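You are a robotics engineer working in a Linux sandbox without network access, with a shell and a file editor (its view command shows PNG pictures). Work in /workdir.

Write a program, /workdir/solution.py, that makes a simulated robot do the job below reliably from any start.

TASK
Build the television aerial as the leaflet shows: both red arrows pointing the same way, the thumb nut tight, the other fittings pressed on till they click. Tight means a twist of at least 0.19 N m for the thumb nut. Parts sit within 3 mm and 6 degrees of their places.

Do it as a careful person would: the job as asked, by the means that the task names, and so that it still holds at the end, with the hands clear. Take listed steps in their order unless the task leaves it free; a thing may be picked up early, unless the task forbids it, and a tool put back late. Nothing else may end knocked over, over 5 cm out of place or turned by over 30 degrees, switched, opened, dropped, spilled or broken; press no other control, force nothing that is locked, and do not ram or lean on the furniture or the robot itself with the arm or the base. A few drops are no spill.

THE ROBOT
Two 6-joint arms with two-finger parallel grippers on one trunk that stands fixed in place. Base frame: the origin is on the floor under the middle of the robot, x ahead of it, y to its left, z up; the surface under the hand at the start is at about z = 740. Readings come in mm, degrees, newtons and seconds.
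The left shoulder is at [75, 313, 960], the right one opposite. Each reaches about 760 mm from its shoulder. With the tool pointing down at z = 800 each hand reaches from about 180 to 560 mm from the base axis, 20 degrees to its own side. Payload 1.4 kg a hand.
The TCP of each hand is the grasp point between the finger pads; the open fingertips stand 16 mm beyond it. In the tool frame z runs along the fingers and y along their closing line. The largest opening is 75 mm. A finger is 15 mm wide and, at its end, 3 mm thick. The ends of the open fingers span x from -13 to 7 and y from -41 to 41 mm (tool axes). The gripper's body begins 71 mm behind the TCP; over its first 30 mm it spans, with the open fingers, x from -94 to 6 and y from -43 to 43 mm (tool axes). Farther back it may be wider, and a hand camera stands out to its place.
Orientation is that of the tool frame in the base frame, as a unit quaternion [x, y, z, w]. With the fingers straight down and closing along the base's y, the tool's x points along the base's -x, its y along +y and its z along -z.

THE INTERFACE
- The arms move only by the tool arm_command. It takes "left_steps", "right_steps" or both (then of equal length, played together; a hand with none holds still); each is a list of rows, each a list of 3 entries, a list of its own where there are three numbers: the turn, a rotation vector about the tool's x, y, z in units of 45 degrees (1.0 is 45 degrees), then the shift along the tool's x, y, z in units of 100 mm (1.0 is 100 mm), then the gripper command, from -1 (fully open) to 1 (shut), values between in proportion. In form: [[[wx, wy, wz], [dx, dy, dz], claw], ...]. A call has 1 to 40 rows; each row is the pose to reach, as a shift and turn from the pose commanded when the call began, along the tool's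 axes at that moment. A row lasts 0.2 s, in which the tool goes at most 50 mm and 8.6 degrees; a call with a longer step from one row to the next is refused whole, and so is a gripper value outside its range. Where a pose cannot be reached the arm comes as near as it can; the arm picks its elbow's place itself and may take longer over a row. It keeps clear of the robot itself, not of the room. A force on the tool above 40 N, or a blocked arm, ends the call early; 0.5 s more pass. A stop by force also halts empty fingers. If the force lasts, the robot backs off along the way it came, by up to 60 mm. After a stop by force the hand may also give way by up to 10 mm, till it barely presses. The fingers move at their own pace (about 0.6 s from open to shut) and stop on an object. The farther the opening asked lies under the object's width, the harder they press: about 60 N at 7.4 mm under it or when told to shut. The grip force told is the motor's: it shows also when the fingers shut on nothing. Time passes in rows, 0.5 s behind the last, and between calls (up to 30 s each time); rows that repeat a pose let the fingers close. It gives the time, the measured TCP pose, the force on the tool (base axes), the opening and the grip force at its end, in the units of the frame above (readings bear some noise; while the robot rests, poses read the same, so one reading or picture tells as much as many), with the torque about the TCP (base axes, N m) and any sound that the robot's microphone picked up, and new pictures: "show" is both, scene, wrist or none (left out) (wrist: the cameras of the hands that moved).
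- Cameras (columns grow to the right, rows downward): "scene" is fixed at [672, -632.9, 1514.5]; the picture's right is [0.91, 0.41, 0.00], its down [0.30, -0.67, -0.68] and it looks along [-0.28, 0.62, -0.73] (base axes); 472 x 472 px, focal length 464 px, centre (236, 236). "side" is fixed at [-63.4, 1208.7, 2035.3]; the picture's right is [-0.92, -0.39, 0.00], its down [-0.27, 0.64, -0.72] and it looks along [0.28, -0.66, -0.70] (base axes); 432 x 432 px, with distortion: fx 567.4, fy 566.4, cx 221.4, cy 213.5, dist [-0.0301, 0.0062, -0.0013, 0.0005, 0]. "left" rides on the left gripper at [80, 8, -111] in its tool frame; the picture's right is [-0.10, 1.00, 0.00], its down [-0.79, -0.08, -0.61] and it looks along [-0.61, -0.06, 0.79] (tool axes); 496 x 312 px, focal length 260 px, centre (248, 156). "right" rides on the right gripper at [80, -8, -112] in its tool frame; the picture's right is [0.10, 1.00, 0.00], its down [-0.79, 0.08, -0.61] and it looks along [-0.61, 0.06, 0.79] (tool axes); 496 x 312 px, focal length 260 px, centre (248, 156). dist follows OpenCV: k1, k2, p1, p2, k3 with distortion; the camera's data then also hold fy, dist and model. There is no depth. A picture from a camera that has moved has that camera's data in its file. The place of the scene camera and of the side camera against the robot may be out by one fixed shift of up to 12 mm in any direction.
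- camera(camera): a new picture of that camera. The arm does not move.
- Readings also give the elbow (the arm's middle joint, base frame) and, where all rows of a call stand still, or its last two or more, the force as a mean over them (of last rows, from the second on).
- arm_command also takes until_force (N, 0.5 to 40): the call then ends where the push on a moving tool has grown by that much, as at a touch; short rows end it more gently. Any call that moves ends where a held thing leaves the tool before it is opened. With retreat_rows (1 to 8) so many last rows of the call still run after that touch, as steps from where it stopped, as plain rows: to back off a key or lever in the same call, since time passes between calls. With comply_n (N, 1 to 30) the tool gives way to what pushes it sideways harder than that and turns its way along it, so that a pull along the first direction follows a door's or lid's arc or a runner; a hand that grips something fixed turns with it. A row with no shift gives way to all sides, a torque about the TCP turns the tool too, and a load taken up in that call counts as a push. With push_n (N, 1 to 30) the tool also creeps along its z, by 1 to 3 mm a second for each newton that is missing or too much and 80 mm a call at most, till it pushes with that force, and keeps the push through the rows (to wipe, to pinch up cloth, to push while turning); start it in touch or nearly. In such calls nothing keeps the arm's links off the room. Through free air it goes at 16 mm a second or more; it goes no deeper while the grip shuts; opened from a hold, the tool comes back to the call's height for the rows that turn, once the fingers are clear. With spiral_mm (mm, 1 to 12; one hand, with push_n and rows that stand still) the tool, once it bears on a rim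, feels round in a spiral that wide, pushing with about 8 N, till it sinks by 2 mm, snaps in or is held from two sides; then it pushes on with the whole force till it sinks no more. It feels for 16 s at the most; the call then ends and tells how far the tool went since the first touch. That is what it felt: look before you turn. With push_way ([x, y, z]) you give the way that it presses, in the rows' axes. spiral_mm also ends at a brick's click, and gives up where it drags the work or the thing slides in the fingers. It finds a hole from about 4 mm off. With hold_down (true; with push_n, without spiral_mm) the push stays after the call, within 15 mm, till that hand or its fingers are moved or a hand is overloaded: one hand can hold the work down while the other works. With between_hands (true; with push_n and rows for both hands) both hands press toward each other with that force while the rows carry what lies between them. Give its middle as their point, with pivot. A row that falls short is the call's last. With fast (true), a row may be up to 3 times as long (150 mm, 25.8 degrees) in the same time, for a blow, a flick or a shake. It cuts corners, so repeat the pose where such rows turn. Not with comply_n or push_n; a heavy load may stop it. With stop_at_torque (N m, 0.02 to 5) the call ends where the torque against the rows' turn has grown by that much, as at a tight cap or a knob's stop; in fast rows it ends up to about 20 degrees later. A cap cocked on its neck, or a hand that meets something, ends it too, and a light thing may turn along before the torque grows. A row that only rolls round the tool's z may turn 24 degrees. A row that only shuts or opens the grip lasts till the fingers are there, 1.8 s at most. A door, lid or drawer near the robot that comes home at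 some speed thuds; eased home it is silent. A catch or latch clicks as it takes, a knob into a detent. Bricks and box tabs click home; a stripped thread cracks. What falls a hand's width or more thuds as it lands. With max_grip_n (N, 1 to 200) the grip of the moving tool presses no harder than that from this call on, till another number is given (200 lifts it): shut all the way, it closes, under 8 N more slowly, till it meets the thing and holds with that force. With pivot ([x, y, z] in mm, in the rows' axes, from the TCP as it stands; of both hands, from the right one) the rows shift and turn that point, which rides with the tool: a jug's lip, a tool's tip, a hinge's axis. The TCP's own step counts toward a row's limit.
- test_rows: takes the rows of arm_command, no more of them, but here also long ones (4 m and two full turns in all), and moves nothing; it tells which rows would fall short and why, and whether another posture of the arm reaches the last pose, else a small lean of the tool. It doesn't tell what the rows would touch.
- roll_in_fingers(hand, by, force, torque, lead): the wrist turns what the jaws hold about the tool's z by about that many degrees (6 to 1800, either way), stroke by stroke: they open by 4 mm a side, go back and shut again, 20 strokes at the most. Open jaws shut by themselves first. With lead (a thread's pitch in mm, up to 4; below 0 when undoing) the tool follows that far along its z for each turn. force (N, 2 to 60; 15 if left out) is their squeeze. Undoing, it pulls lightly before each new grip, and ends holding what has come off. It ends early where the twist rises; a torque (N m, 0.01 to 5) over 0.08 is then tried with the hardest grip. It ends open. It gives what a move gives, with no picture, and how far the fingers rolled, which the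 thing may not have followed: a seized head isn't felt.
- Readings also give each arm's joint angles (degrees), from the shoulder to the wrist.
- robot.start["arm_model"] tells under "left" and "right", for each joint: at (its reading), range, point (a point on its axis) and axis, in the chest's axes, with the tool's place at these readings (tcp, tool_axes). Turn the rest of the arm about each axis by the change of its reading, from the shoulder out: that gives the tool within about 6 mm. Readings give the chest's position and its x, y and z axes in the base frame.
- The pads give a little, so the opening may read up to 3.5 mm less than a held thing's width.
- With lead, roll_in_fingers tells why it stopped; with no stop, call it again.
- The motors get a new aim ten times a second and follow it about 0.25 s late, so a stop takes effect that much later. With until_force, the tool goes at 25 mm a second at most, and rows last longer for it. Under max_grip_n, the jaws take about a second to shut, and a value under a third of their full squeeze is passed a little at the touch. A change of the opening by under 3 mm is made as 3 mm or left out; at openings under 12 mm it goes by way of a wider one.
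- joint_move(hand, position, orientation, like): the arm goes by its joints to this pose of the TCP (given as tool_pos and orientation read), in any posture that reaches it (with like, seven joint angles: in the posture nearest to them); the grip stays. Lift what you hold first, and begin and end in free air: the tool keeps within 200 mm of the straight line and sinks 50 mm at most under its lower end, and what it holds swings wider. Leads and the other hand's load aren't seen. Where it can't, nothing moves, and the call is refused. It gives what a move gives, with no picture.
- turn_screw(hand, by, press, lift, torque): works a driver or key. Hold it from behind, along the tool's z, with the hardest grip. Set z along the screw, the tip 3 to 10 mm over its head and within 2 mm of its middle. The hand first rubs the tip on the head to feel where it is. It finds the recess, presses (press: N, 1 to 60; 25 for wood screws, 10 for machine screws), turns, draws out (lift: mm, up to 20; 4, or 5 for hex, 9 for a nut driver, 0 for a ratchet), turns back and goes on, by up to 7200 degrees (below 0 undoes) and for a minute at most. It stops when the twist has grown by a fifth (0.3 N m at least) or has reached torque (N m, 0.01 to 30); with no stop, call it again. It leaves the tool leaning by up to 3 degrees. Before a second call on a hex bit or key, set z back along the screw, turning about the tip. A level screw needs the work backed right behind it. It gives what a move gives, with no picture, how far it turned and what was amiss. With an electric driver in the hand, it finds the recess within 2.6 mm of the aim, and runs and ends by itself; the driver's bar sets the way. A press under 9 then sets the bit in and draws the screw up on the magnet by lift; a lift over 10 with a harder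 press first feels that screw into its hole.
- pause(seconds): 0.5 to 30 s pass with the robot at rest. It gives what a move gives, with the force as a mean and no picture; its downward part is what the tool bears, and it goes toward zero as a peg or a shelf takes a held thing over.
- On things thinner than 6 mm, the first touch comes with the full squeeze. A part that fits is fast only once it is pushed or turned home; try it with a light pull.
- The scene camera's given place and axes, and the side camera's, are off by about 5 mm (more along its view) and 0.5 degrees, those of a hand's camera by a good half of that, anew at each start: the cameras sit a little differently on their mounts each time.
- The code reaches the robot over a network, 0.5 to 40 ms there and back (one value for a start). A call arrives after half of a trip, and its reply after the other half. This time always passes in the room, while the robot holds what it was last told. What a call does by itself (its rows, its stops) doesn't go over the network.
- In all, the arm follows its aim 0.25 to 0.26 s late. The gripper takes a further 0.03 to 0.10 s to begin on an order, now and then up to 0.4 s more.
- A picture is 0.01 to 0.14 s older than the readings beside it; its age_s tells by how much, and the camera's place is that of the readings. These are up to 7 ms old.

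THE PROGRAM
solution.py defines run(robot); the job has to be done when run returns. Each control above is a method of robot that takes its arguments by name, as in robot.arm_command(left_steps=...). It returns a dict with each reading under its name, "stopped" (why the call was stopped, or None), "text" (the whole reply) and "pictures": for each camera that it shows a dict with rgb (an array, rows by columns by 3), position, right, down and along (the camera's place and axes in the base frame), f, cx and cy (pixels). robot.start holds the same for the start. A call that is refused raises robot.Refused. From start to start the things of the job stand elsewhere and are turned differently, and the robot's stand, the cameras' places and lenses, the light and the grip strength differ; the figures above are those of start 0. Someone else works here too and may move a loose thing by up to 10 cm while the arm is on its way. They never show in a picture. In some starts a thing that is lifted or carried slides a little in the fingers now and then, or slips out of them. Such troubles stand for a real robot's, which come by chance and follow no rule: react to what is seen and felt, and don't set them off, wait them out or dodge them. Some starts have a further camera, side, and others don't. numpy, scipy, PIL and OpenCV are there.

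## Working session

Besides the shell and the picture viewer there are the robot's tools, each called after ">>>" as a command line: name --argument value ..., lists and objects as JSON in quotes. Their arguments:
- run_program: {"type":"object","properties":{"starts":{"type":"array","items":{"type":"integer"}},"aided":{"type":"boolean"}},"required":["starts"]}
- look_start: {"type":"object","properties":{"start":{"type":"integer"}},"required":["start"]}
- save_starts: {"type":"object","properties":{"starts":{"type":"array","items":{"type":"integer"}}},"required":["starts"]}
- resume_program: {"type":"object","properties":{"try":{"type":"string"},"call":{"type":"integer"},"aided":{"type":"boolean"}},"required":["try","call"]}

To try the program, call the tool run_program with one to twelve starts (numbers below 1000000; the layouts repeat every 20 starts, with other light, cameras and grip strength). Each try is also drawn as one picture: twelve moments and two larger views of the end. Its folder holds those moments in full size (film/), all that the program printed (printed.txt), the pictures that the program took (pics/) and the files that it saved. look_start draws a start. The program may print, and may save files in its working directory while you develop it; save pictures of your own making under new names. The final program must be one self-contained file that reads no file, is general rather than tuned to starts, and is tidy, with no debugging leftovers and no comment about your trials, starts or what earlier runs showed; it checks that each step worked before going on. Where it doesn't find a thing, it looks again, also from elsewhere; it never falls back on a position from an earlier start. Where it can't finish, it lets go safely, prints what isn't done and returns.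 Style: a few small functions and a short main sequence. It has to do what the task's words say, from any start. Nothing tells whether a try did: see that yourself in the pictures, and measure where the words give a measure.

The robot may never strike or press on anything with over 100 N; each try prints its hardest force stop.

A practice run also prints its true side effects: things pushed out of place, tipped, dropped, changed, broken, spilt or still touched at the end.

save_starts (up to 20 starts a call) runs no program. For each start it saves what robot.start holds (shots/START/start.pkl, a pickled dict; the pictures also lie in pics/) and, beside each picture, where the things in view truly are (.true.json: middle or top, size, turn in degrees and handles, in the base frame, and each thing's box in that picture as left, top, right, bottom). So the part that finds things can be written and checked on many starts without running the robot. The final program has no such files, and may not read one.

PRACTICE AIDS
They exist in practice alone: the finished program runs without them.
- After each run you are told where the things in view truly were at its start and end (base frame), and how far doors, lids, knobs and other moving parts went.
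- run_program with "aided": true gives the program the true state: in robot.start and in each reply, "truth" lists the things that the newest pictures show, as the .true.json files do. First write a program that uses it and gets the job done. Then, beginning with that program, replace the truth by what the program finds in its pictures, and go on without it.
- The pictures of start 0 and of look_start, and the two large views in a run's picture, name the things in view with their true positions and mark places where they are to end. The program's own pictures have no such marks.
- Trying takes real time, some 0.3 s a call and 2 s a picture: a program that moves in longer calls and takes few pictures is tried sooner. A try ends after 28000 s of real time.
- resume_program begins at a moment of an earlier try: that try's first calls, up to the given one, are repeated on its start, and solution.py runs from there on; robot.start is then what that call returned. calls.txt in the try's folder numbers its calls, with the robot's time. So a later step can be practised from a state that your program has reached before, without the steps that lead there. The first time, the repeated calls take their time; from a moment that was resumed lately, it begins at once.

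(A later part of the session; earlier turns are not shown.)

```bash
cd /workdir && cat src/40_view.py src/60_world.py
```

```text
# ---------------------------------------------------------------- pictures

def hidden(solids, eye, points, grow):
    """Which points lie behind one of the solids, each grown by a margin."""
    out = np.zeros(len(points), bool)
    for S in solids:
        a, b = S[:, :3] @ eye + S[:, 3] - grow, points @ S[:, :3].T + S[:, 3] - grow
        k = np.flatnonzero(~((a > 0) & (b > 0)).any(1))
        if len(k):
            t = a / (a - b[k] + 1e-12)
            out[k] |= np.where(a > 0, t, 0).max(1) < np.where(b[k] > 0, t, 1).min(1)
    return out


def contrast(change):
    """The strength of a change of colour; hue counts for more than brightness."""
    grey = change.mean(-1)
    return np.sqrt(grey ** 2 + 2 * ((change - grey[..., None]) ** 2).mean(-1))


def chroma(colours):
    light = colours.mean(-1, keepdims=True)
    return (colours - light) / (light + .04), light[..., 0]


def likeness(pixels, colours):
    """How near each pixel comes to one of some colours."""
    (hue, light), best = chroma(pixels), 0
    for colour, darkest, lightest in colours:
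        own = chroma(np.array(colour, 'f4'))[0]
        share = np.clip(hue @ own / (own @ own + 1e-6), .7, 1.35)
        off = norm(hue - share[..., None] * own) / (.025 + .09 * norm(own) + .02 / (light + .01))
        lit = np.clip((light - darkest) / .08 + .5 + (darkest == 0), 0, 1) * np.clip((lightest - light) / .1 + .5, 0, 1)
        best = np.maximum(best, np.exp(-.5 * off ** 2) * lit)
    return best.astype('f4')


class View:
    """One picture of a hand's camera. Poses named C are given in the camera's frame."""

    def __init__(self, picture):
        self.rgb = picture['rgb']
        self.image = cv2.GaussianBlur(self.rgb.astype('f4'), (0, 0), .6)
        self.f, self.centre = picture['f'], np.array([picture['cx'], picture['cy']]) - .5
        self.size = np.array(self.rgb.shape[1::-1])
        self.screens, self.slope_maps = [], None

    def pixels(self, Q):
        return self.centre + self.f * Q[..., :2] / np.maximum(Q[..., 2:], 1)

    def rays(self, uv):
        return np.concatenate([(uv - self.centre) / self.f, np.ones_like(uv[..., :1])], -1)

    def colours(self, uv):
        return cv2.remap(self.image, uv.astype('f4'), None, cv2.INTER_LINEAR, borderMode=cv2.BORDER_REPLICATE)

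    def in_sight(self, shape, C, points, clear=None):
        Q = apply(C, points)
        uv = self.pixels(Q)
        ok = (Q[:, 2] > 20) & (uv > 3).all(1) & (uv < self.size - 4).all(1)
        ok[ok] = ~hidden(shape.solids, inv(C)[:3, 3], points[ok], -.15)
        for other, back, grow, low, high in self.screens:
            k = ok & (uv > low).all(1) & (uv < high).all(1)
            if other is not shape and other is not clear and k.any():
                ok[k] = ~hidden(other.solids, back[:3, 3], apply(back, Q[k]), grow)
        return ok

    def screen(self, shape, C, grow):
        """Notes a shape as one that may hide others."""
        Q = apply(C, shape.boxes.reshape(-1, 3))
        low, high = self.pixels(Q).min(0) - 8, self.pixels(Q).max(0) + 8
        if (low < self.size).all() and (high > 0).all() and Q[:, 2].max() > 0:
            self.screens.append((shape, inv(C), grow, low, high))

    def outline(self, shape, C, pitch=3.0):
        """Points along the visible edges of a shape, the edges' normals in the picture, and their weights."""
        E = shape.edges
        sight = inv(C)[:3, 3] - (E[:, :3] + E[:, 3:6]) / 2
        f1, f2 = (unit(sight) * E[:, 6:9]).sum(1), (unit(sight) * E[:, 9:12]).sum(1)
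        k = np.flatnonzero(np.where(E[:, 12] > 0, np.maximum(f1, f2) > .03, (f1 > 0) != (f2 > 0)))
        length = norm(E[k, 3:6] - E[k, :3]) * self.f / np.maximum(norm(sight[k]), 100)
        ends = np.cumsum(length)
        at = np.arange(pitch / 2, ends[-1] if len(k) else 0, pitch)
        j = np.searchsorted(ends, at)
        rim = np.minimum(1.2 / length[j], .5)
        t, along = np.clip(1 - (ends[j] - at) / length[j], rim, 1 - rim), E[k[j], 3:6] - E[k[j], :3]
        points = E[k[j], :3] + t[:, None] * along
        Q = apply(C, points)
        tangent = self.pixels(Q + unit(along) @ C[:3, :3].T) - self.pixels(Q)
        ok = norm(tangent) * Q[:, 2] / self.f > .25
        ok[ok] = self.in_sight(shape, C, points[ok])
        return points[ok], unit(tangent[ok])[:, ::-1] * [1, -1], E[k[j][ok], 13]

    def edges(self, uv, normals, span):
        """Offsets and weights of the edges in the picture along each normal."""
        o, tangents = np.arange(-span - 1, span + 1.01, .5), normals[:, ::-1] * [1, -1]
        line = sum(self.colours(uv[:, None] + normals[:, None] * o[:, None] + k * tangents[:, None])
                   for k in (-1.2, 0, 1.2)) / 3
        G = contrast(line[:, 2:] - line[:, :-2]) / (1.2 + line[:, 1:-1].mean(-1) / 80)
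        a, b, c = G[:, :-2], G[:, 1:-1], G[:, 2:]
        offsets = o[2:-2] + .25 * np.clip((a - c) / np.minimum(a - 2 * b + c, -1e-6), -1, 1)
        weights = b ** 3 / (b ** 3 + 1.6 ** 3) * (.6 + .4 * b / (b.max(1, keepdims=True) + 1e-6))
        return offsets, weights * ((b > a) & (b >= c))

    def jacobian(self, C, points, normals):
        Q = apply(C, points)
        g = np.c_[normals, -(normals * Q[:, :2]).sum(1) / Q[:, 2]] * self.f / Q[:, 2:] @ C[:3, :3]
        return np.c_[g, np.cross(points, g)]

    def fit(self, shape, C0, prior, spans=(6, 3, 2), start=None):
        """Draws a shape onto the picture's edges. Gives its pose, the information gained,
        the share of its outline that lies on an edge, and the number of points used."""
        C = C0 if start is None else start
        for span in spans:
            points, normals, trust = self.outline(shape, C)
            if len(points) < 8:
                return C0, np.zeros((6, 6)), 0, len(points)
            uv = self.pixels(apply(C, points))
            offsets, weights = self.edges(uv, normals, span + 1)
            for sigma in span * np.array([.5, .35, .25, .25]):
                d = offsets - ((self.pixels(apply(C, points)) - uv) * normals).sum(1)[:, None]
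                w = weights * np.exp(-.5 * (d / sigma) ** 2)
                J = self.jacobian(C, points, normals)
                share = trust ** 2 / (w.sum(1) + .15) / (2 * sigma ** 2)
                H = J.T @ (J * (share * w.sum(1))[:, None])
                C = C @ step(np.linalg.solve(H + prior, J.T @ (share * (w * d).sum(1)) - prior @ gap(C0, C)))
        return C, H, np.average((weights * np.exp(-.5 * (d / .7) ** 2)).max(1), weights=trust ** .5), (trust ** .5).sum()

    def slopes(self):
        """For twelve directions, how clearly an edge runs across that direction at each pixel."""
        if self.slope_maps is None:
            gx, gy = (cv2.Sobel(self.image, cv2.CV_32F, *d) / 4 / (1.2 + self.image.mean(-1, keepdims=True) / 80)
                      for d in ((1, 0), (0, 1)))
            size = np.hypot(contrast(gx), contrast(gy)) + .1
            maps = (contrast(gx * np.float32(np.cos(a)) + gy * np.float32(np.sin(a))) for a in np.arange(12) * np.pi / 12)
            self.slope_maps = np.array([np.pad(cv2.GaussianBlur(255 * G ** 2 / (G ** 2 + 9) * (G / size) ** 6, (0, 0), 1.2),
                                               60, constant_values=25).astype('u1') for G in maps])
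        return self.slope_maps

    def slide(self, shape, C, radius):
        """Slides a shape's outline over the picture by up to `radius` pixels; gives the best score and pose."""
        points, normals, trust = self.outline(shape, C, 4.0)
        trust = np.float32(trust ** .5)
        if len(points) < 8:
            return 0, C
        uv, radius, maps = self.pixels(apply(C, points)), int(min(radius, 59)), self.slopes()
        ways = np.rint(np.arctan2(normals[:, 1], normals[:, 0]) / np.pi * 12).astype(int) % 12
        score = sum(t * maps[k, v - radius:v + radius + 1, u - radius:u + radius + 1]
                    for t, k, (u, v) in zip(trust, ways, np.rint(uv).astype(int) + 60)) / trust.sum() / 255
        best = np.array(np.unravel_index(score.argmax(), score.shape))[::-1] - radius
        return score.max(), aligning(self.rays(uv.mean(0)), self.rays(uv.mean(0) + best)) @ C

    def marked(self, shape, C, inner, outer, normal):
        """Log odds that the picture has a mark at some points of a face, and not beside them."""
        sight = inv(C)[:3, 3] - inner.mean(0)
        if unit(sight) @ normal < .3 or self.in_sight(shape, C, np.r_[inner, outer]).mean() < .8:
            return 0
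        slack = np.linspace(-1.2, 1.2, 7)[:, None, None] * (Z - normal[2] * normal)
        a, b, c = (np.median(self.colours(self.pixels(apply(C, points + slack))), 1) for points in (inner, outer[::2], outer[1::2]))
        strength = (np.minimum(contrast(a - b), contrast(a - c)) * (((a - b) * (a - c)).sum(1) > 0) / (b.mean(-1) + 15)).max()
        faintest, weight = (.05, 1.5) if normal[2] else (.015, .4)
        return np.clip(np.log(strength / faintest + 1e-6), -weight, weight) * min(1, 200 / norm(sight)) ** 2

    def white(self):
        """The colour of the table, as the brightest grey that fills much of the picture."""
        colours = self.image[:self.size[1] // 2].reshape(-1, 3)
        colours = colours[np.ptp(colours, axis=1) < .25 * colours.max(1)]
        order = np.argsort(colours.sum(1))
        return np.median(colours[order[int(.7 * len(order)):int(.95 * len(order))]], 0)

    def corners(self):
        """How much each pixel has edges of two directions about it."""
        maps = np.array([cv2.GaussianBlur(M / np.float32(255), (0, 0), 4) for M in self.slopes()[:, 60:-60, 60:-60]])
        return np.sqrt((maps[:6] * maps[6:]).max(0))

    def uncovered(self):
        """The pixels in which nothing known stands before the table."""
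        rays = self.rays(np.stack(np.meshgrid(*(np.arange(1.5, n, 4) for n in self.size)), -1))
        drop = np.minimum(rays @ self.camera[2, :3], -.05)
        Q = rays * ((BOARD + 1 - self.camera[2, 3]) / drop)[..., None]
        mask = self.in_sight(Shape(), np.eye(4), Q.reshape(-1, 3)).reshape(drop.shape).astype('f4')
        return cv2.erode(cv2.resize(mask, tuple(self.size), interpolation=cv2.INTER_NEAREST), np.ones((3, 3)))


# ---------------------------------------------------------------- where things are

PLAY = .13
BEAM = Shape().box(400, 866, 783, 859, x=-35, see=0)
TRUNK = as_boxes(np.array([cuboid((-100, -448, 775), (162, 448, 859)), cuboid((-100, -85, 850), (110, 85, 1500))]))
BENCH = Shape().box(1000, 2400, TABLE - 50, TABLE, x=600, see=0)


class World:
    """A Kalman filter over the arms' joint errors, the cameras' mounts and the poses of the parts."""

    def __init__(self, robot):
        self.robot, self.parts, self.area, self.fence = robot, make_kit(), None, np.zeros((0, 8, 3))
        self.arms = [Arm(robot, hand, 33 * k) for k, hand in enumerate(SIDE)]
        for k, part in enumerate(self.parts.values()):
            part.state = 66 + 6 * k
        self.P = np.zeros((66 + 6 * len(self.parts),) * 2)
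        for arm in self.arms:
            k = slice(arm.state, arm.state + 33)
            self.P[k, k] = np.diag(np.r_[[PLAY] * 6, 1, 1, 1, 3, 3, 3.5, .4 * SAG + .02, [.25] * 6, [15] * 3,
                                         3, 3, 4, np.radians([.3] * 3)] ** 2)
            usual = inverse(arm.hand, pointing((350, 250 * SIDE[arm.hand], 820)))
            self.correct(self.swing(arm, usual, arm.frames(usual)[6])[:3], np.eye(3) / 5 ** 2, np.zeros(3))

    def reset(self, k, covariance):
        self.P[k:k + 6] = self.P[:, k:k + 6] = 0
        self.P[k:k + 6, k:k + 6] = covariance

    def loosen(self, part, covariance):
        self.P[part.state:part.state + 6, part.state:part.state + 6] += covariance

    def jostle(self, slid, turned):
        """After a touch the foot may have slid and turned, and the boom may have swung in its play."""
        self.loosen(self.parts['foot'], spread(slid, slid, 0, 0, 0, turned))
        if self.parts['boom'].fitted:
            self.loosen(self.parts['boom'], spread(.2, .2, .05, .2, .2, .6 if self.parts['nut'].fitted else 1.5))

    def put(self, part, pose, covariance, holder=None):
        part.pose, part.holder = pose, holder
        self.reset(part.state, covariance)

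    def known(self):
        return [part for part in self.parts.values()
                if all(link.pose is not None for link in part.lineage() if isinstance(link, Part))]

    def where(self, thing):
        if isinstance(thing, Arm):
            return thing.tool
        return self.where(thing.holder) @ thing.pose if thing.holder else thing.pose

    def middle(self, part):
        return apply(self.where(part), part.middle)

    def forget(self, part):
        """Strikes a part off the map. The hands still keep out of the room that it may have been moved or fallen to."""
        if part.pose is not None:
            corners = self.boxes(self.group(part)).reshape(-1, 3)
            low, high = corners.min(0) - (90, 90, 0), corners.max(0) + (90, 90, 0)
            if part.holder:
                low[2], high[2], part.last = TABLE, BOARD + 50, self.middle(part)
            part.shadow = cuboid(low, high)
        part.pose = part.holder = None

    def group(self, root):
        """The parts that move with a part or an arm."""
        return [part for part in self.known() if root in part.lineage()]

    def ground(self, points):
        """The height of what a thing would lie on: the table, a board or the foot."""
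        z = np.full(np.shape(points)[:-1], TABLE)
        for part in self.known():
            if part.seat is None and not part.holder:
                inside = (np.abs(apply(inv(part.pose), points))[..., :2] < part.body.max(0)[:2]).all(-1)
                z = np.where(inside, TABLE + part.body[:, 2].max(), z)
        return z

    def boxes(self, parts, back=np.eye(4)):
        return np.concatenate([np.zeros((0, 8, 3))] + [apply(back @ self.where(part), part.shape.boxes) for part in parts])

    def swing(self, arm, read, pose):
        """How a pose that rides on a hand changes with the state."""
        J, back = np.zeros((6, len(self.P))), inv(pose)
        joints = np.transpose([adjoint(back @ F)[:, 3 + a] for F, a in zip(arm.frames(read + arm.error(read)), JOINT_AXES)])
        J[:, arm.state:arm.state + 24] = np.radians(np.tile(joints, 4)) * arm.causes(read).ravel()
        J[:3, arm.state + 24:arm.state + 27] = back[:3, :3]
        return J

    def sensitivity(self, view, part):
        """How a part's pose, as a camera saw it, changes with the state."""
        pose, k = self.where(part), view.arm.state
        J = -self.swing(view.arm, view.read, pose)
        J[:, k + 27:k + 33] = -adjoint(inv(pose) @ view.camera)
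        for link in part.lineage():
            if isinstance(link, Arm):
                J += self.swing(link, link.read, pose)
            else:
                J[:, link.state:link.state + 6] = adjoint(inv(pose) @ self.where(link))
        return J

    def correct(self, J, H, g):
        """Takes in a measurement given by its information H and its pull g."""
        K = self.P @ J.T @ np.linalg.inv(np.eye(len(H)) + H @ J @ self.P @ J.T)
        self.P -= K @ H @ J @ self.P
        self.P = (self.P + self.P.T) / 2
        d = K @ g
        for arm in self.arms:
            errors, origin, mount = np.split(d[arm.state:arm.state + 33], [24, 27])
            arm.errors, arm.origin = arm.errors + errors.reshape(4, 6), arm.origin + origin
            arm.mount = arm.mount @ step(mount)
        for part in self.known():
            part.pose = part.pose @ step(d[part.state:part.state + 6])

    def age(self, arm):
        """An arm's play changes as it travels."""
        keep, k = np.exp(-arm.travel / 40), slice(arm.state, arm.state + 6)
        arm.errors[0], arm.travel = arm.errors[0] * keep, 0.0
        self.P[k] *= keep
        self.P[:, k] *= keep
        self.P[k, k] += np.eye(6) * PLAY ** 2 * (1 - keep ** 2)

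    def obstacles(self, arm, without=(), now=False):
        """What an arm has to keep clear of, with the other arm at rest or where it is now."""
        bodies = [BENCH.boxes, BEAM.boxes, self.fence]
        bodies += [[part.shadow] for part in self.parts.values() if part.sought and part.pose is None and part.shadow is not None]
        for other in self.arms:
            if other is not arm:
                hand = np.array([cuboid(B.min(0), B.max(0)) for B in self.hand(other)])
                bodies.append(self.bodies(other, other.q if now else rest(other.hand), hand))
        loose = [part for part in self.known() if part not in without and part.holder not in self.arms]
        return as_boxes(np.concatenate(bodies + [self.boxes(loose)]))

    def bodies(self, arm, q, hand=None):
        frames = arm.frames(q)
        hand = self.hand(arm) if hand is None else hand
        return np.r_[apply(frames[6], hand), [apply(frames[3], WRIST), apply(frames[2], FOREARM)]]

    def room(self, arm, q, hand, boxes):
        """The least gap between an arm in a posture and the things round it, the robot itself included."""
        F = chain(arm.hand, q - arm.error(q))
        own = as_boxes(np.array([apply(F[0], POST), apply(F[1], UPPER_ARM)]))
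        own = [np.concatenate(pair) for pair in zip(own, TRUNK)]
        return min(separation(self.bodies(arm, q, hand), boxes), 2 * separation(apply(F[6], hand[:10]), own) + 3)

    def hand(self, arm):
        return np.r_[hand_bodies(arm.width), self.boxes(self.group(arm), inv(arm.tool))]

    # ------------------------------------------------------------ seeing

    def picture(self, arm):
        pictures = arm.reply.pop('pictures', None) or {}
        if arm.hand not in pictures:
            pictures = self.robot.camera(camera=arm.hand)['pictures']
        view = View(pictures[arm.hand])
        view.arm, view.read, view.hand = arm, arm.read, hand_shape(arm.width)
        for each in self.arms:
            self.age(each)
        arm.view = view
        return self.refresh(view)

    def recall(self, view):
        """Goes back to an earlier picture, when the arm's play was another."""
        if view is not view.arm.view:
            view.arm.view, view.arm.travel = view, np.inf
            self.age(view.arm)
        return self.refresh(view)

    def snapshot(self):
        return (self.P.copy(), [(arm.errors.copy(), arm.origin, arm.mount, arm.view) for arm in self.arms],
                [(part.pose, part.holder) for part in self.parts.values()])

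    def go_back(self, snapshot):
        self.P = snapshot[0].copy()
        for arm, (errors, *others) in zip(self.arms, snapshot[1]):
            arm.errors, arm.origin, arm.mount, arm.view = errors.copy(), *others
        for part, (pose, holder) in zip(self.parts.values(), snapshot[2]):
            part.pose, part.holder = pose, holder

    def refresh(self, view):
        """Works out anew where the camera is and what stands in its way."""
        arm = view.arm
        view.camera = arm.tool_at(view.read) @ arm.mount
        view.screens, back = [], inv(view.camera)
        view.screen(view.hand, inv(arm.mount), 1.2)
        view.screen(BEAM, back, 4)
        for part in self.known():
            view.screen(part.shape, back @ self.where(part), .5 if part.seat is not None else -1.5)
        return view

    def measure(self, view, shape, C0, J, slack=1.0):
        """Fits a shape that is expected at C0. Gives the fit's quality, its size and its correction."""
        S = J @ self.P @ J.T * slack ** 2 + spread(.15, .15, .15, .1, .1, .1)
        points, normals, _ = view.outline(shape, C0)
        if len(points) < 12:
            return 0, 0, None
        G = view.jacobian(C0, points, normals)
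        doubt, start = np.sqrt(((G @ S) * G).sum(1).mean()), C0
        if doubt > 2:
            axis, rolls = unit(apply(C0, points).mean(0)), np.arange(-8, 9, 2) if doubt > 6 else [0]
            start = max((view.slide(shape, turn(axis, roll) @ C0, 3 * doubt) for roll in rolls), key=lambda s: s[0])[1]
        prior = np.linalg.inv(S * 2)
        C, H, quality, n = view.fit(shape, C0, prior, (7, 4, 3, 2) if doubt > 2 else (4, 2.5, 2), start)
        sight = points.mean(0) - inv(C)[:3, 3]
        width = view.pixels(apply(C, points)).std(0).mean()
        blur = spread(.15, .15, .2 + .3 * norm(sight) / width, .15, .15, .15, about=shift(points.mean(0)) @ aligning(Z, unit(sight)))
        floor = np.linalg.inv(np.eye(6) + H @ blur)
        return quality, n, (J, floor @ H, floor @ (H + prior) @ gap(C0, C))

    def track(self, view, part, least=.5, slack=1.0):
        """Corrects the state by what a picture shows of a part. Gives the share of its outline
        that was found, and the number of points looked for."""
        self.recall(view)
        quality, n, correction = self.measure(view, part.shape, inv(view.camera) @ self.where(part),
                                              self.sensitivity(view, part), slack)
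        if n < 12:
            return 0, 0
        if quality > least:
            self.correct(*correction)
            self.refresh(view)
        return quality, n

    def right_way_round(self, view, part):
        """Log odds from a picture that a part lies as it is thought to, and not with its ends swapped."""
        C = inv(self.refresh(view).camera) @ self.where(part)
        return sum(view.marked(part.shape, C, *cue) - view.marked(part.shape, part.flipped(C), *cue) for cue in part.cues)

    def find_mount(self, view):
        """The fingers in the picture tell how the camera sits on the hand."""
        arm, J = view.arm, np.zeros((6, len(self.P)))
        J[:, arm.state + 27:arm.state + 33] = -adjoint(arm.mount)
        prior = np.linalg.inv(J @ self.P @ J.T * 2 + spread(.2, .2, .2, .1, .1, .1))
        screens, view.screens = view.screens, []
        C, H, quality, n = view.fit(view.hand, inv(arm.mount), prior, (12, 8, 5, 3, 2))
        if quality > .4:
            floor = np.linalg.inv(np.eye(6) + H @ spread(.3, .3, .3, .15, .15, .15))
            self.correct(J, floor @ H, floor @ (H + prior) @ gap(inv(arm.mount), C))
        self.refresh(view)
        return quality
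```

```bash
cd /workdir && cat src/77_search.py src/86_nut.py src/89_job.py src/90_main.py
```

```text
# ---------------------------------------------------------------- looking round

SURVEY = ((250, 450, -18), (250, 280, -18), (255, 100, -18), (390, 100, 0), (410, 280, 0), (410, 450, 0))
BOARDS = {'fittings board': -1, 'rod board': 1}


def extent(world, parts, margin=0):
    corners = world.boxes(parts).reshape(-1, 3)[:, :2]
    return np.array([corners.min(0) - margin, corners.max(0) + margin])


def overview(world):
    """Pictures of the whole table from above."""
    views = []
    for arm in world.arms:
        world.find_mount(world.picture(arm))
    for arm in world.arms:
        for x, y, pitch in SURVEY:
            travel(world, arm, pointing((x, y * SIDE[arm.hand], 950), 0, pitch), show=True)
            views.append(world.picture(arm))
            world.find_mount(views[-1])
        arm.white = np.median([view.white() for view in views if view.arm is arm], 0)
    return views


def pin_down(world, part, views, area, level):
    """Finds a big thing, which also tells how the arms are out of true. Starts from different pictures in turn
    and keeps the outcome that all of them bear out best."""
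    before, best, chosen = world.snapshot(), 0, None
    for first in [views] + [[view] for view in views] + [list(pair) for pair in zip(views, views[1:])]:
        fit = find(world, part, first, area, level=level)
        if fit:
            for view in sorted(views, key=lambda view: apart(view.camera, fit.views[0].camera)[0]):
                if view not in fit.views:
                    world.track(view, part)
            after = world.snapshot()
            quality, n = np.array([world.track(view, part, 1) for view in views]).T
            score = quality @ n / n.sum() * hue_match(world, part, views)
            if score > best:
                best, chosen = score, after
        world.go_back(before)
    world.go_back(chosen or before)
    return bool(chosen)


def mark_out(world):
    """Notes the part of the table that is sure to be there, and fences off the leaflet behind it."""
    right, left = (extent(world, [world.parts[name]]) for name in BOARDS)
    world.area = extent(world, [world.parts[name] for name in BOARDS])
    far = world.area[1, 0]
    world.fence = np.array([cuboid((far + back, right[1, 1] - 35, TABLE), (1100, left[0, 1] + 30, TABLE + top))
                            for back, top in ((35, 45), (55, 100), (80, 170), (110, 400))]
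                           + [cuboid((far + 170, -900, TABLE), (1100, 900, 1100))])


def survey(world):
    """Gets a first idea of where everything is."""
    views = overview(world)
    for name, side in BOARDS.items():
        own, area = [view for view in views if SIDE[view.arm.hand] == side], np.sort([(250, 100 * side), (650, 560 * side)], 0)
        if not pin_down(world, world.parts[name], own, area, 15):
            raise Trouble('the %s was not found' % name)
    mark_out(world)
    fittings, rods, foot = (world.parts[name] for name in (*BOARDS, 'foot'))
    if not pin_down(world, foot, views, ((200, -250), (700, 300)), 20):
        locate(world, foot)
    foot.last = world.middle(foot)
    for view in views:
        for part in (fittings, rods, foot):
            world.track(view, part)
    for part in world.parts.values():
        if part.seat is not None:
            area = (extent(world, [fittings, rods], 30) if part.name == 'boom' else
                    extent(world, [rods], 100) if part.name in ROD_LENGTHS else extent(world, [fittings], 60))
            fit = find(world, part, views, area, None if part.cues else part.rests[:1], least=.45,
                       first=[] if part.home is None else [fittings.pose @ part.home])
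            part.last = world.middle(part) if fit else np.r_[area.mean(0), BOARD]
    for name in ('reflector', 'mast', 'dipole', 'boom'):
        if world.parts[name].pose is None:
            locate(world, world.parts[name])


def examine(world, part):
    """Looks closely at a part where it is thought to be, from several sides if it isn't plain how it lies."""
    place, size = world.middle(part), norm(part.body - part.middle)[0]
    views, ways, pose, fit = [], [], part.pose, None
    while len(views) < 3:
        end_on = bool(part.cues and views and abs(pose[2, 2]) < .9)
        view = look_at(world, place, 160 + .8 * size, ways, [views[0].arm] if views else None, pose[:3, 2] * end_on, 25)
        if view is None:
            break
        views.append(view)
        fit = find(world, part, views, (place[:2] - 25, place[:2] + 25), first=[pose], least=.48 * max(part.plain, .85))
        if fit:
            pose = fit.pose
            plain = pose[2, 2] > .995 or len(views) > 1 and (fit.odds > 1 or not part.cues)
            if fit.quality > .6 and fit.lead > 1.1 and plain:
                break
        elif len(views) > 1:
            break
    if not fit:
        world.forget(part)
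    return bool(fit)


def examine_neighbours(world, part):
    """Looks at the loose things close to a part, which may have been knocked or mistaken."""
    for other in world.known():
        loose = other.base and not other.holder and other is not part
        if loose and separation(world.boxes([other]), as_boxes(world.boxes([part]))) < 30:
            examine(world, other)


def locate(world, part):
    """Makes sure of where a part is. If it isn't where it was, looks round from all sides, farther and farther."""
    part.sought = True
    if part.pose is not None and examine(world, part):
        return
    last = np.array([430, 0]) if part.last is None else part.last[:2]
    spots = [(spot, []) for spot in last + 130 * np.array(list(itertools.product(range(-4, 5), repeat=2)))
             if 140 < spot[0] < 720 and abs(spot[1]) < 640]
    for _ in range(30):
        spot, ways = min(spots, key=lambda spot: norm(spot[0] - last) + 125 * len(spot[1]))
        view = look_at(world, np.r_[spot, BOARD], 270, ways, room=38)
        if view is None:
            ways += [Z] * 9
        elif find(world, part, [view], (spot - 190, spot + 190), least=.47 * max(part.plain, .85)) and examine(world, part):
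            return
    raise Trouble('the %s was not found' % part.name)


# ---------------------------------------------------------------- the thumb nut

PITCH = 1.0
TWIST = .26
PROOF = .2
STEP = 8


def stroke(world, arm, nut, ways):
    """The widest turn, clockwise from above, that a hand has room for on the nut.
    Gives its merit, the way to hold the nut, and the turns of the nut along it."""
    seat, boxes, yaws = world.where(nut.base) @ nut.seat, world.obstacles(arm, [nut]), np.arange(360, -360, -STEP)
    turned, best = seat @ np.array([turn(Z, yaw) for yaw in yaws]), (0, None, None)
    for grip, width, _ in ways:
        Q, over = arm.solve(turned @ grip), arm.solve(shift(nut.depth * Z) @ turned @ grip @ shift(-BACK_OFF * Z))
        good = (arm.leeway(Q) > 6) & (arm.leeway(over) > 4) & (np.abs(np.diff(Q, axis=0, prepend=Q[:1])).max(1) < 30)
        good[good] = [world.room(arm, q, hand_bodies(width, 12)[REST_OF_HAND], boxes) > 6 for q in Q[good]]
        run = 0
        for k, ok in enumerate(good):
            run = (run + 1) * ok
            merit = (run - 1) * (1 - abs(grip[0, 2]) * .8)
            if merit > best[0]:
                best = (merit, (grip, width), yaws[k + 1 - run:k + 1])
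    return best


def twist(world, arm, grip, yaws, level, **options):
    """Turns the hand round the mast's screw, with the nut's grip at a height."""
    nut = world.parts['nut']
    axis = world.where(nut.base) @ nut.seat @ shift(level * Z)
    arm.follow(arm.solve(np.array([axis @ turn(Z, yaw) @ grip for yaw in [*yaws, yaws[-1]]])), **options)


def turning(start, end):
    return np.linspace(start, end, int(abs(end - start) / (STEP + .1)) + 2)[1:]


def start_nut(world, nut, leg):
    """Sets the held nut on the screw and turns it till the thread has taken it."""
    arm = leg.arm
    yaws = stroke(world, arm, nut, [(leg.grip, leg.width, 0)])[2]
    if yaws is None:
        yaws = yaw_of(inv(world.where(nut.base)) @ leg.target) + np.array([STEP, 0, -STEP])
    yaws = yaws[max(0, len(yaws) // 2 - 5):][:11]
    arrive(world, nut, nut.seat @ turn(Z, yaws[0]))
    for k in range(6):
        rim = nut.seat @ shift(apply(turn(Z, 90 * k), 1.5 * X) * (k > 1) + nut.depth * Z) @ turn(Z, yaws[0])
        if k:
            hover(world, nut, rim @ shift(3 * Z))
        carry_to(world, nut, rim @ shift(-6 * Z), 1.2, free=False)
        twist(world, arm, inv(nut.pose), yaws, nut.depth - 6, free=False)
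        arm.relax()
        world.jostle(.2, .2)
        if holds_fast(nut):
            break
        twist(world, arm, inv(nut.pose), yaws[::-1], nut.depth + 6)
    else:
        raise Trouble("the thread doesn't take the nut")
    let_go(world, arm, leg.openings[1], nut.seat @ shift(0, 0, nut.depth - 1.2), spread(.4, .4, 1, .7, .7, 1), nut.base)
    if not confirm(world, nut):
        raise Astray(nut)


def turn_nut(world, arm, grip, yaws):
    """Makes one stroke with the nut, in ever smaller steps as it comes down and bears.
    Tells whether it is tight, and where the hand stands."""
    nut = world.parts['nut']
    level, yaw, felt, proof = height(world, nut), yaws[0], 0, 0
    while yaw > yaws[-1] and proof < PROOF:
        last, yaw = yaw, max(yaws[-1], yaw - (4 if felt > TWIST / 2 else max(14, (level - 1) * 360 / PITCH)))
        level -= (last - yaw) / 360 * PITCH
        twist(world, arm, grip, turning(last, yaw), level - 1.5, free=False)
        felt = arm.torque[2]
        proof += max(0, felt - TWIST)
    arm.relax()
    nut.pose = nut.seat @ shift(0, 0, max(0, level))
    world.loosen(nut, spread(.1, .1, .2, 0, 0, 0))
    world.jostle(.3, 4 if felt > TWIST else .2)
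    return proof >= PROOF, yaw


def tighten(world, nut):
    """Runs the nut down stroke by stroke till it is tight."""
    (merit, way, yaws), arm = max(((stroke(world, arm, nut, nut.ways[:5]), arm) for arm in world.arms), key=lambda s: s[0][0])
    if merit < 2:
        raise Trouble('no hand has room to turn the nut')
    grip, opening = way[0], way[1] + 12
    grasp(world, arm, nut, turn(Z, yaws[0] - yaw_of(nut.pose)) @ grip, way[1], opening)
    for _ in range(int(2 * nut.depth / PITCH * 360 / np.ptp(yaws))):
        tight, yaw = turn_nut(world, arm, grip, yaws)
        arm.open(opening)
        if tight:
            arm.line(arm.tool @ shift(-BACK_OFF * Z), 8, free=False, show=True)
            if not confirm(world, nut) or height(world, nut) > 2:
                raise Trouble("the nut has stuck before it was down")
            return
        twist(world, arm, grip, turning(yaw, yaws[0]), height(world, nut), show=True)
        see(world, arm, *nut.lineage()[::-1])
        arm.line(world.where(nut.base) @ nut.seat @ shift(0, 0, height(world, nut)) @ turn(Z, yaws[0]) @ grip, 3)
        arm.open(0)
    raise Trouble("the nut doesn't get tight")


# ---------------------------------------------------------------- the job

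def move(world, part):
    """Makes one move with a part: to its seat, or to a place from where it can be taken better.
    Tells whether the part is fitted."""
    seated = part.holder is part.base
    if seated and part.name == 'nut':
        tighten(world, part)
        return True
    if part.holder is None:
        locate(world, part)
    leg = plan(world, part)[0]
    if leg is None:
        examine_neighbours(world, part)
        raise Trouble('no way was found to move the %s' % part.name)
    part.leg = leg
    if leg.arm.load is None:
        pick_up(world, part, leg, not seated)
        if not seated and apart(inv(part.pose), leg.grip)[1] > 6:
            leg = part.leg = plan(world, part)[0] or leg
    if leg.settled is not None:
        set_down(world, part, leg)
    elif part.name == 'nut':
        start_nut(world, part, leg)
    else:
        fit_on(world, part, leg, seated)
        return True
    return False


def withdraw(world):
    """Takes the hands a little away from whatever they are near."""
    for arm in world.arms:
        arm.lag = np.zeros(6)
        arm.relax()
        near = world.room(arm, arm.q, world.hand(arm), world.obstacles(arm, now=True)) < 10
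        if not arm.load and (near or arm.claw == 1):
            arm.open(max(arm.width + 8, 30))
        if near:
            arm.line(shift(30 * Z) @ arm.tool if arm.load else arm.tool @ shift(-30 * Z), 6, free=False)


def put_aside(world, part):
    """Sets a held part down wherever there is room."""
    leg = Planner(world, part, [world.where(part)] * 2 + waystations(world, part), aside=True).solve()[0]
    if leg is None:
        raise Trouble('there is no place to put the %s down' % part.name)
    part.leg = leg
    set_down(world, part, leg)


def recover(world, part, trouble):
    """Gets ready to go on after a mishap."""
    if part.leg:
        part.failures.append(part.leg)
    lost, held = getattr(trouble, 'part', None), any(arm.load for arm in world.arms)
    if lost is part and part.holder and not held:
        world.forget(part)
    withdraw(world)
    if lost not in (None, part) or part.base is None:
        world.jostle(0, 0)
        if lost and lost.holder:
            world.loosen(lost, spread(.7, .7, .7, 1, 1, 3))
        locate(world, world.parts['foot'])
    elif held:
        put_aside(world, part)


def persist(world, part, action):
    """Repeats an action on a part till it tells that it is done, and tries again where something goes wrong."""
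    trouble = None
    for _ in range(12):
        try:
            if trouble:
                recover(world, part, trouble)
            trouble = None
            if action(world, part):
                part.fitted = True
                return
        except Trouble as mishap:
            print('Trying again:', mishap)
            trouble = mishap
    raise Trouble('the %s could not be put in place' % part.name)


def stand_clear(world):
    """Puts down what is still held and takes both hands away."""
    for arm in world.arms:
        try:
            withdraw(world)
            if arm.load:
                put_aside(world, arm.load)
            go(world, arm, rest(arm.hand))
        except Trouble as trouble:
            print('While standing clear:', trouble)


def run(robot):
    world = World(robot)
    try:
        survey(world)
        for name in ORDER:
            persist(world, world.parts[name], move)
            if name == 'mast':
                persist(world, world.parts['foot'], bring_foot)
        print('The aerial is built.')
    except (Trouble, robot.Refused) as trouble:
        print('Stopped: %s. Not done: %s.' % (trouble, ', '.join(name for name in ORDER if not world.parts[name].fitted)))
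    stand_clear(world)
```

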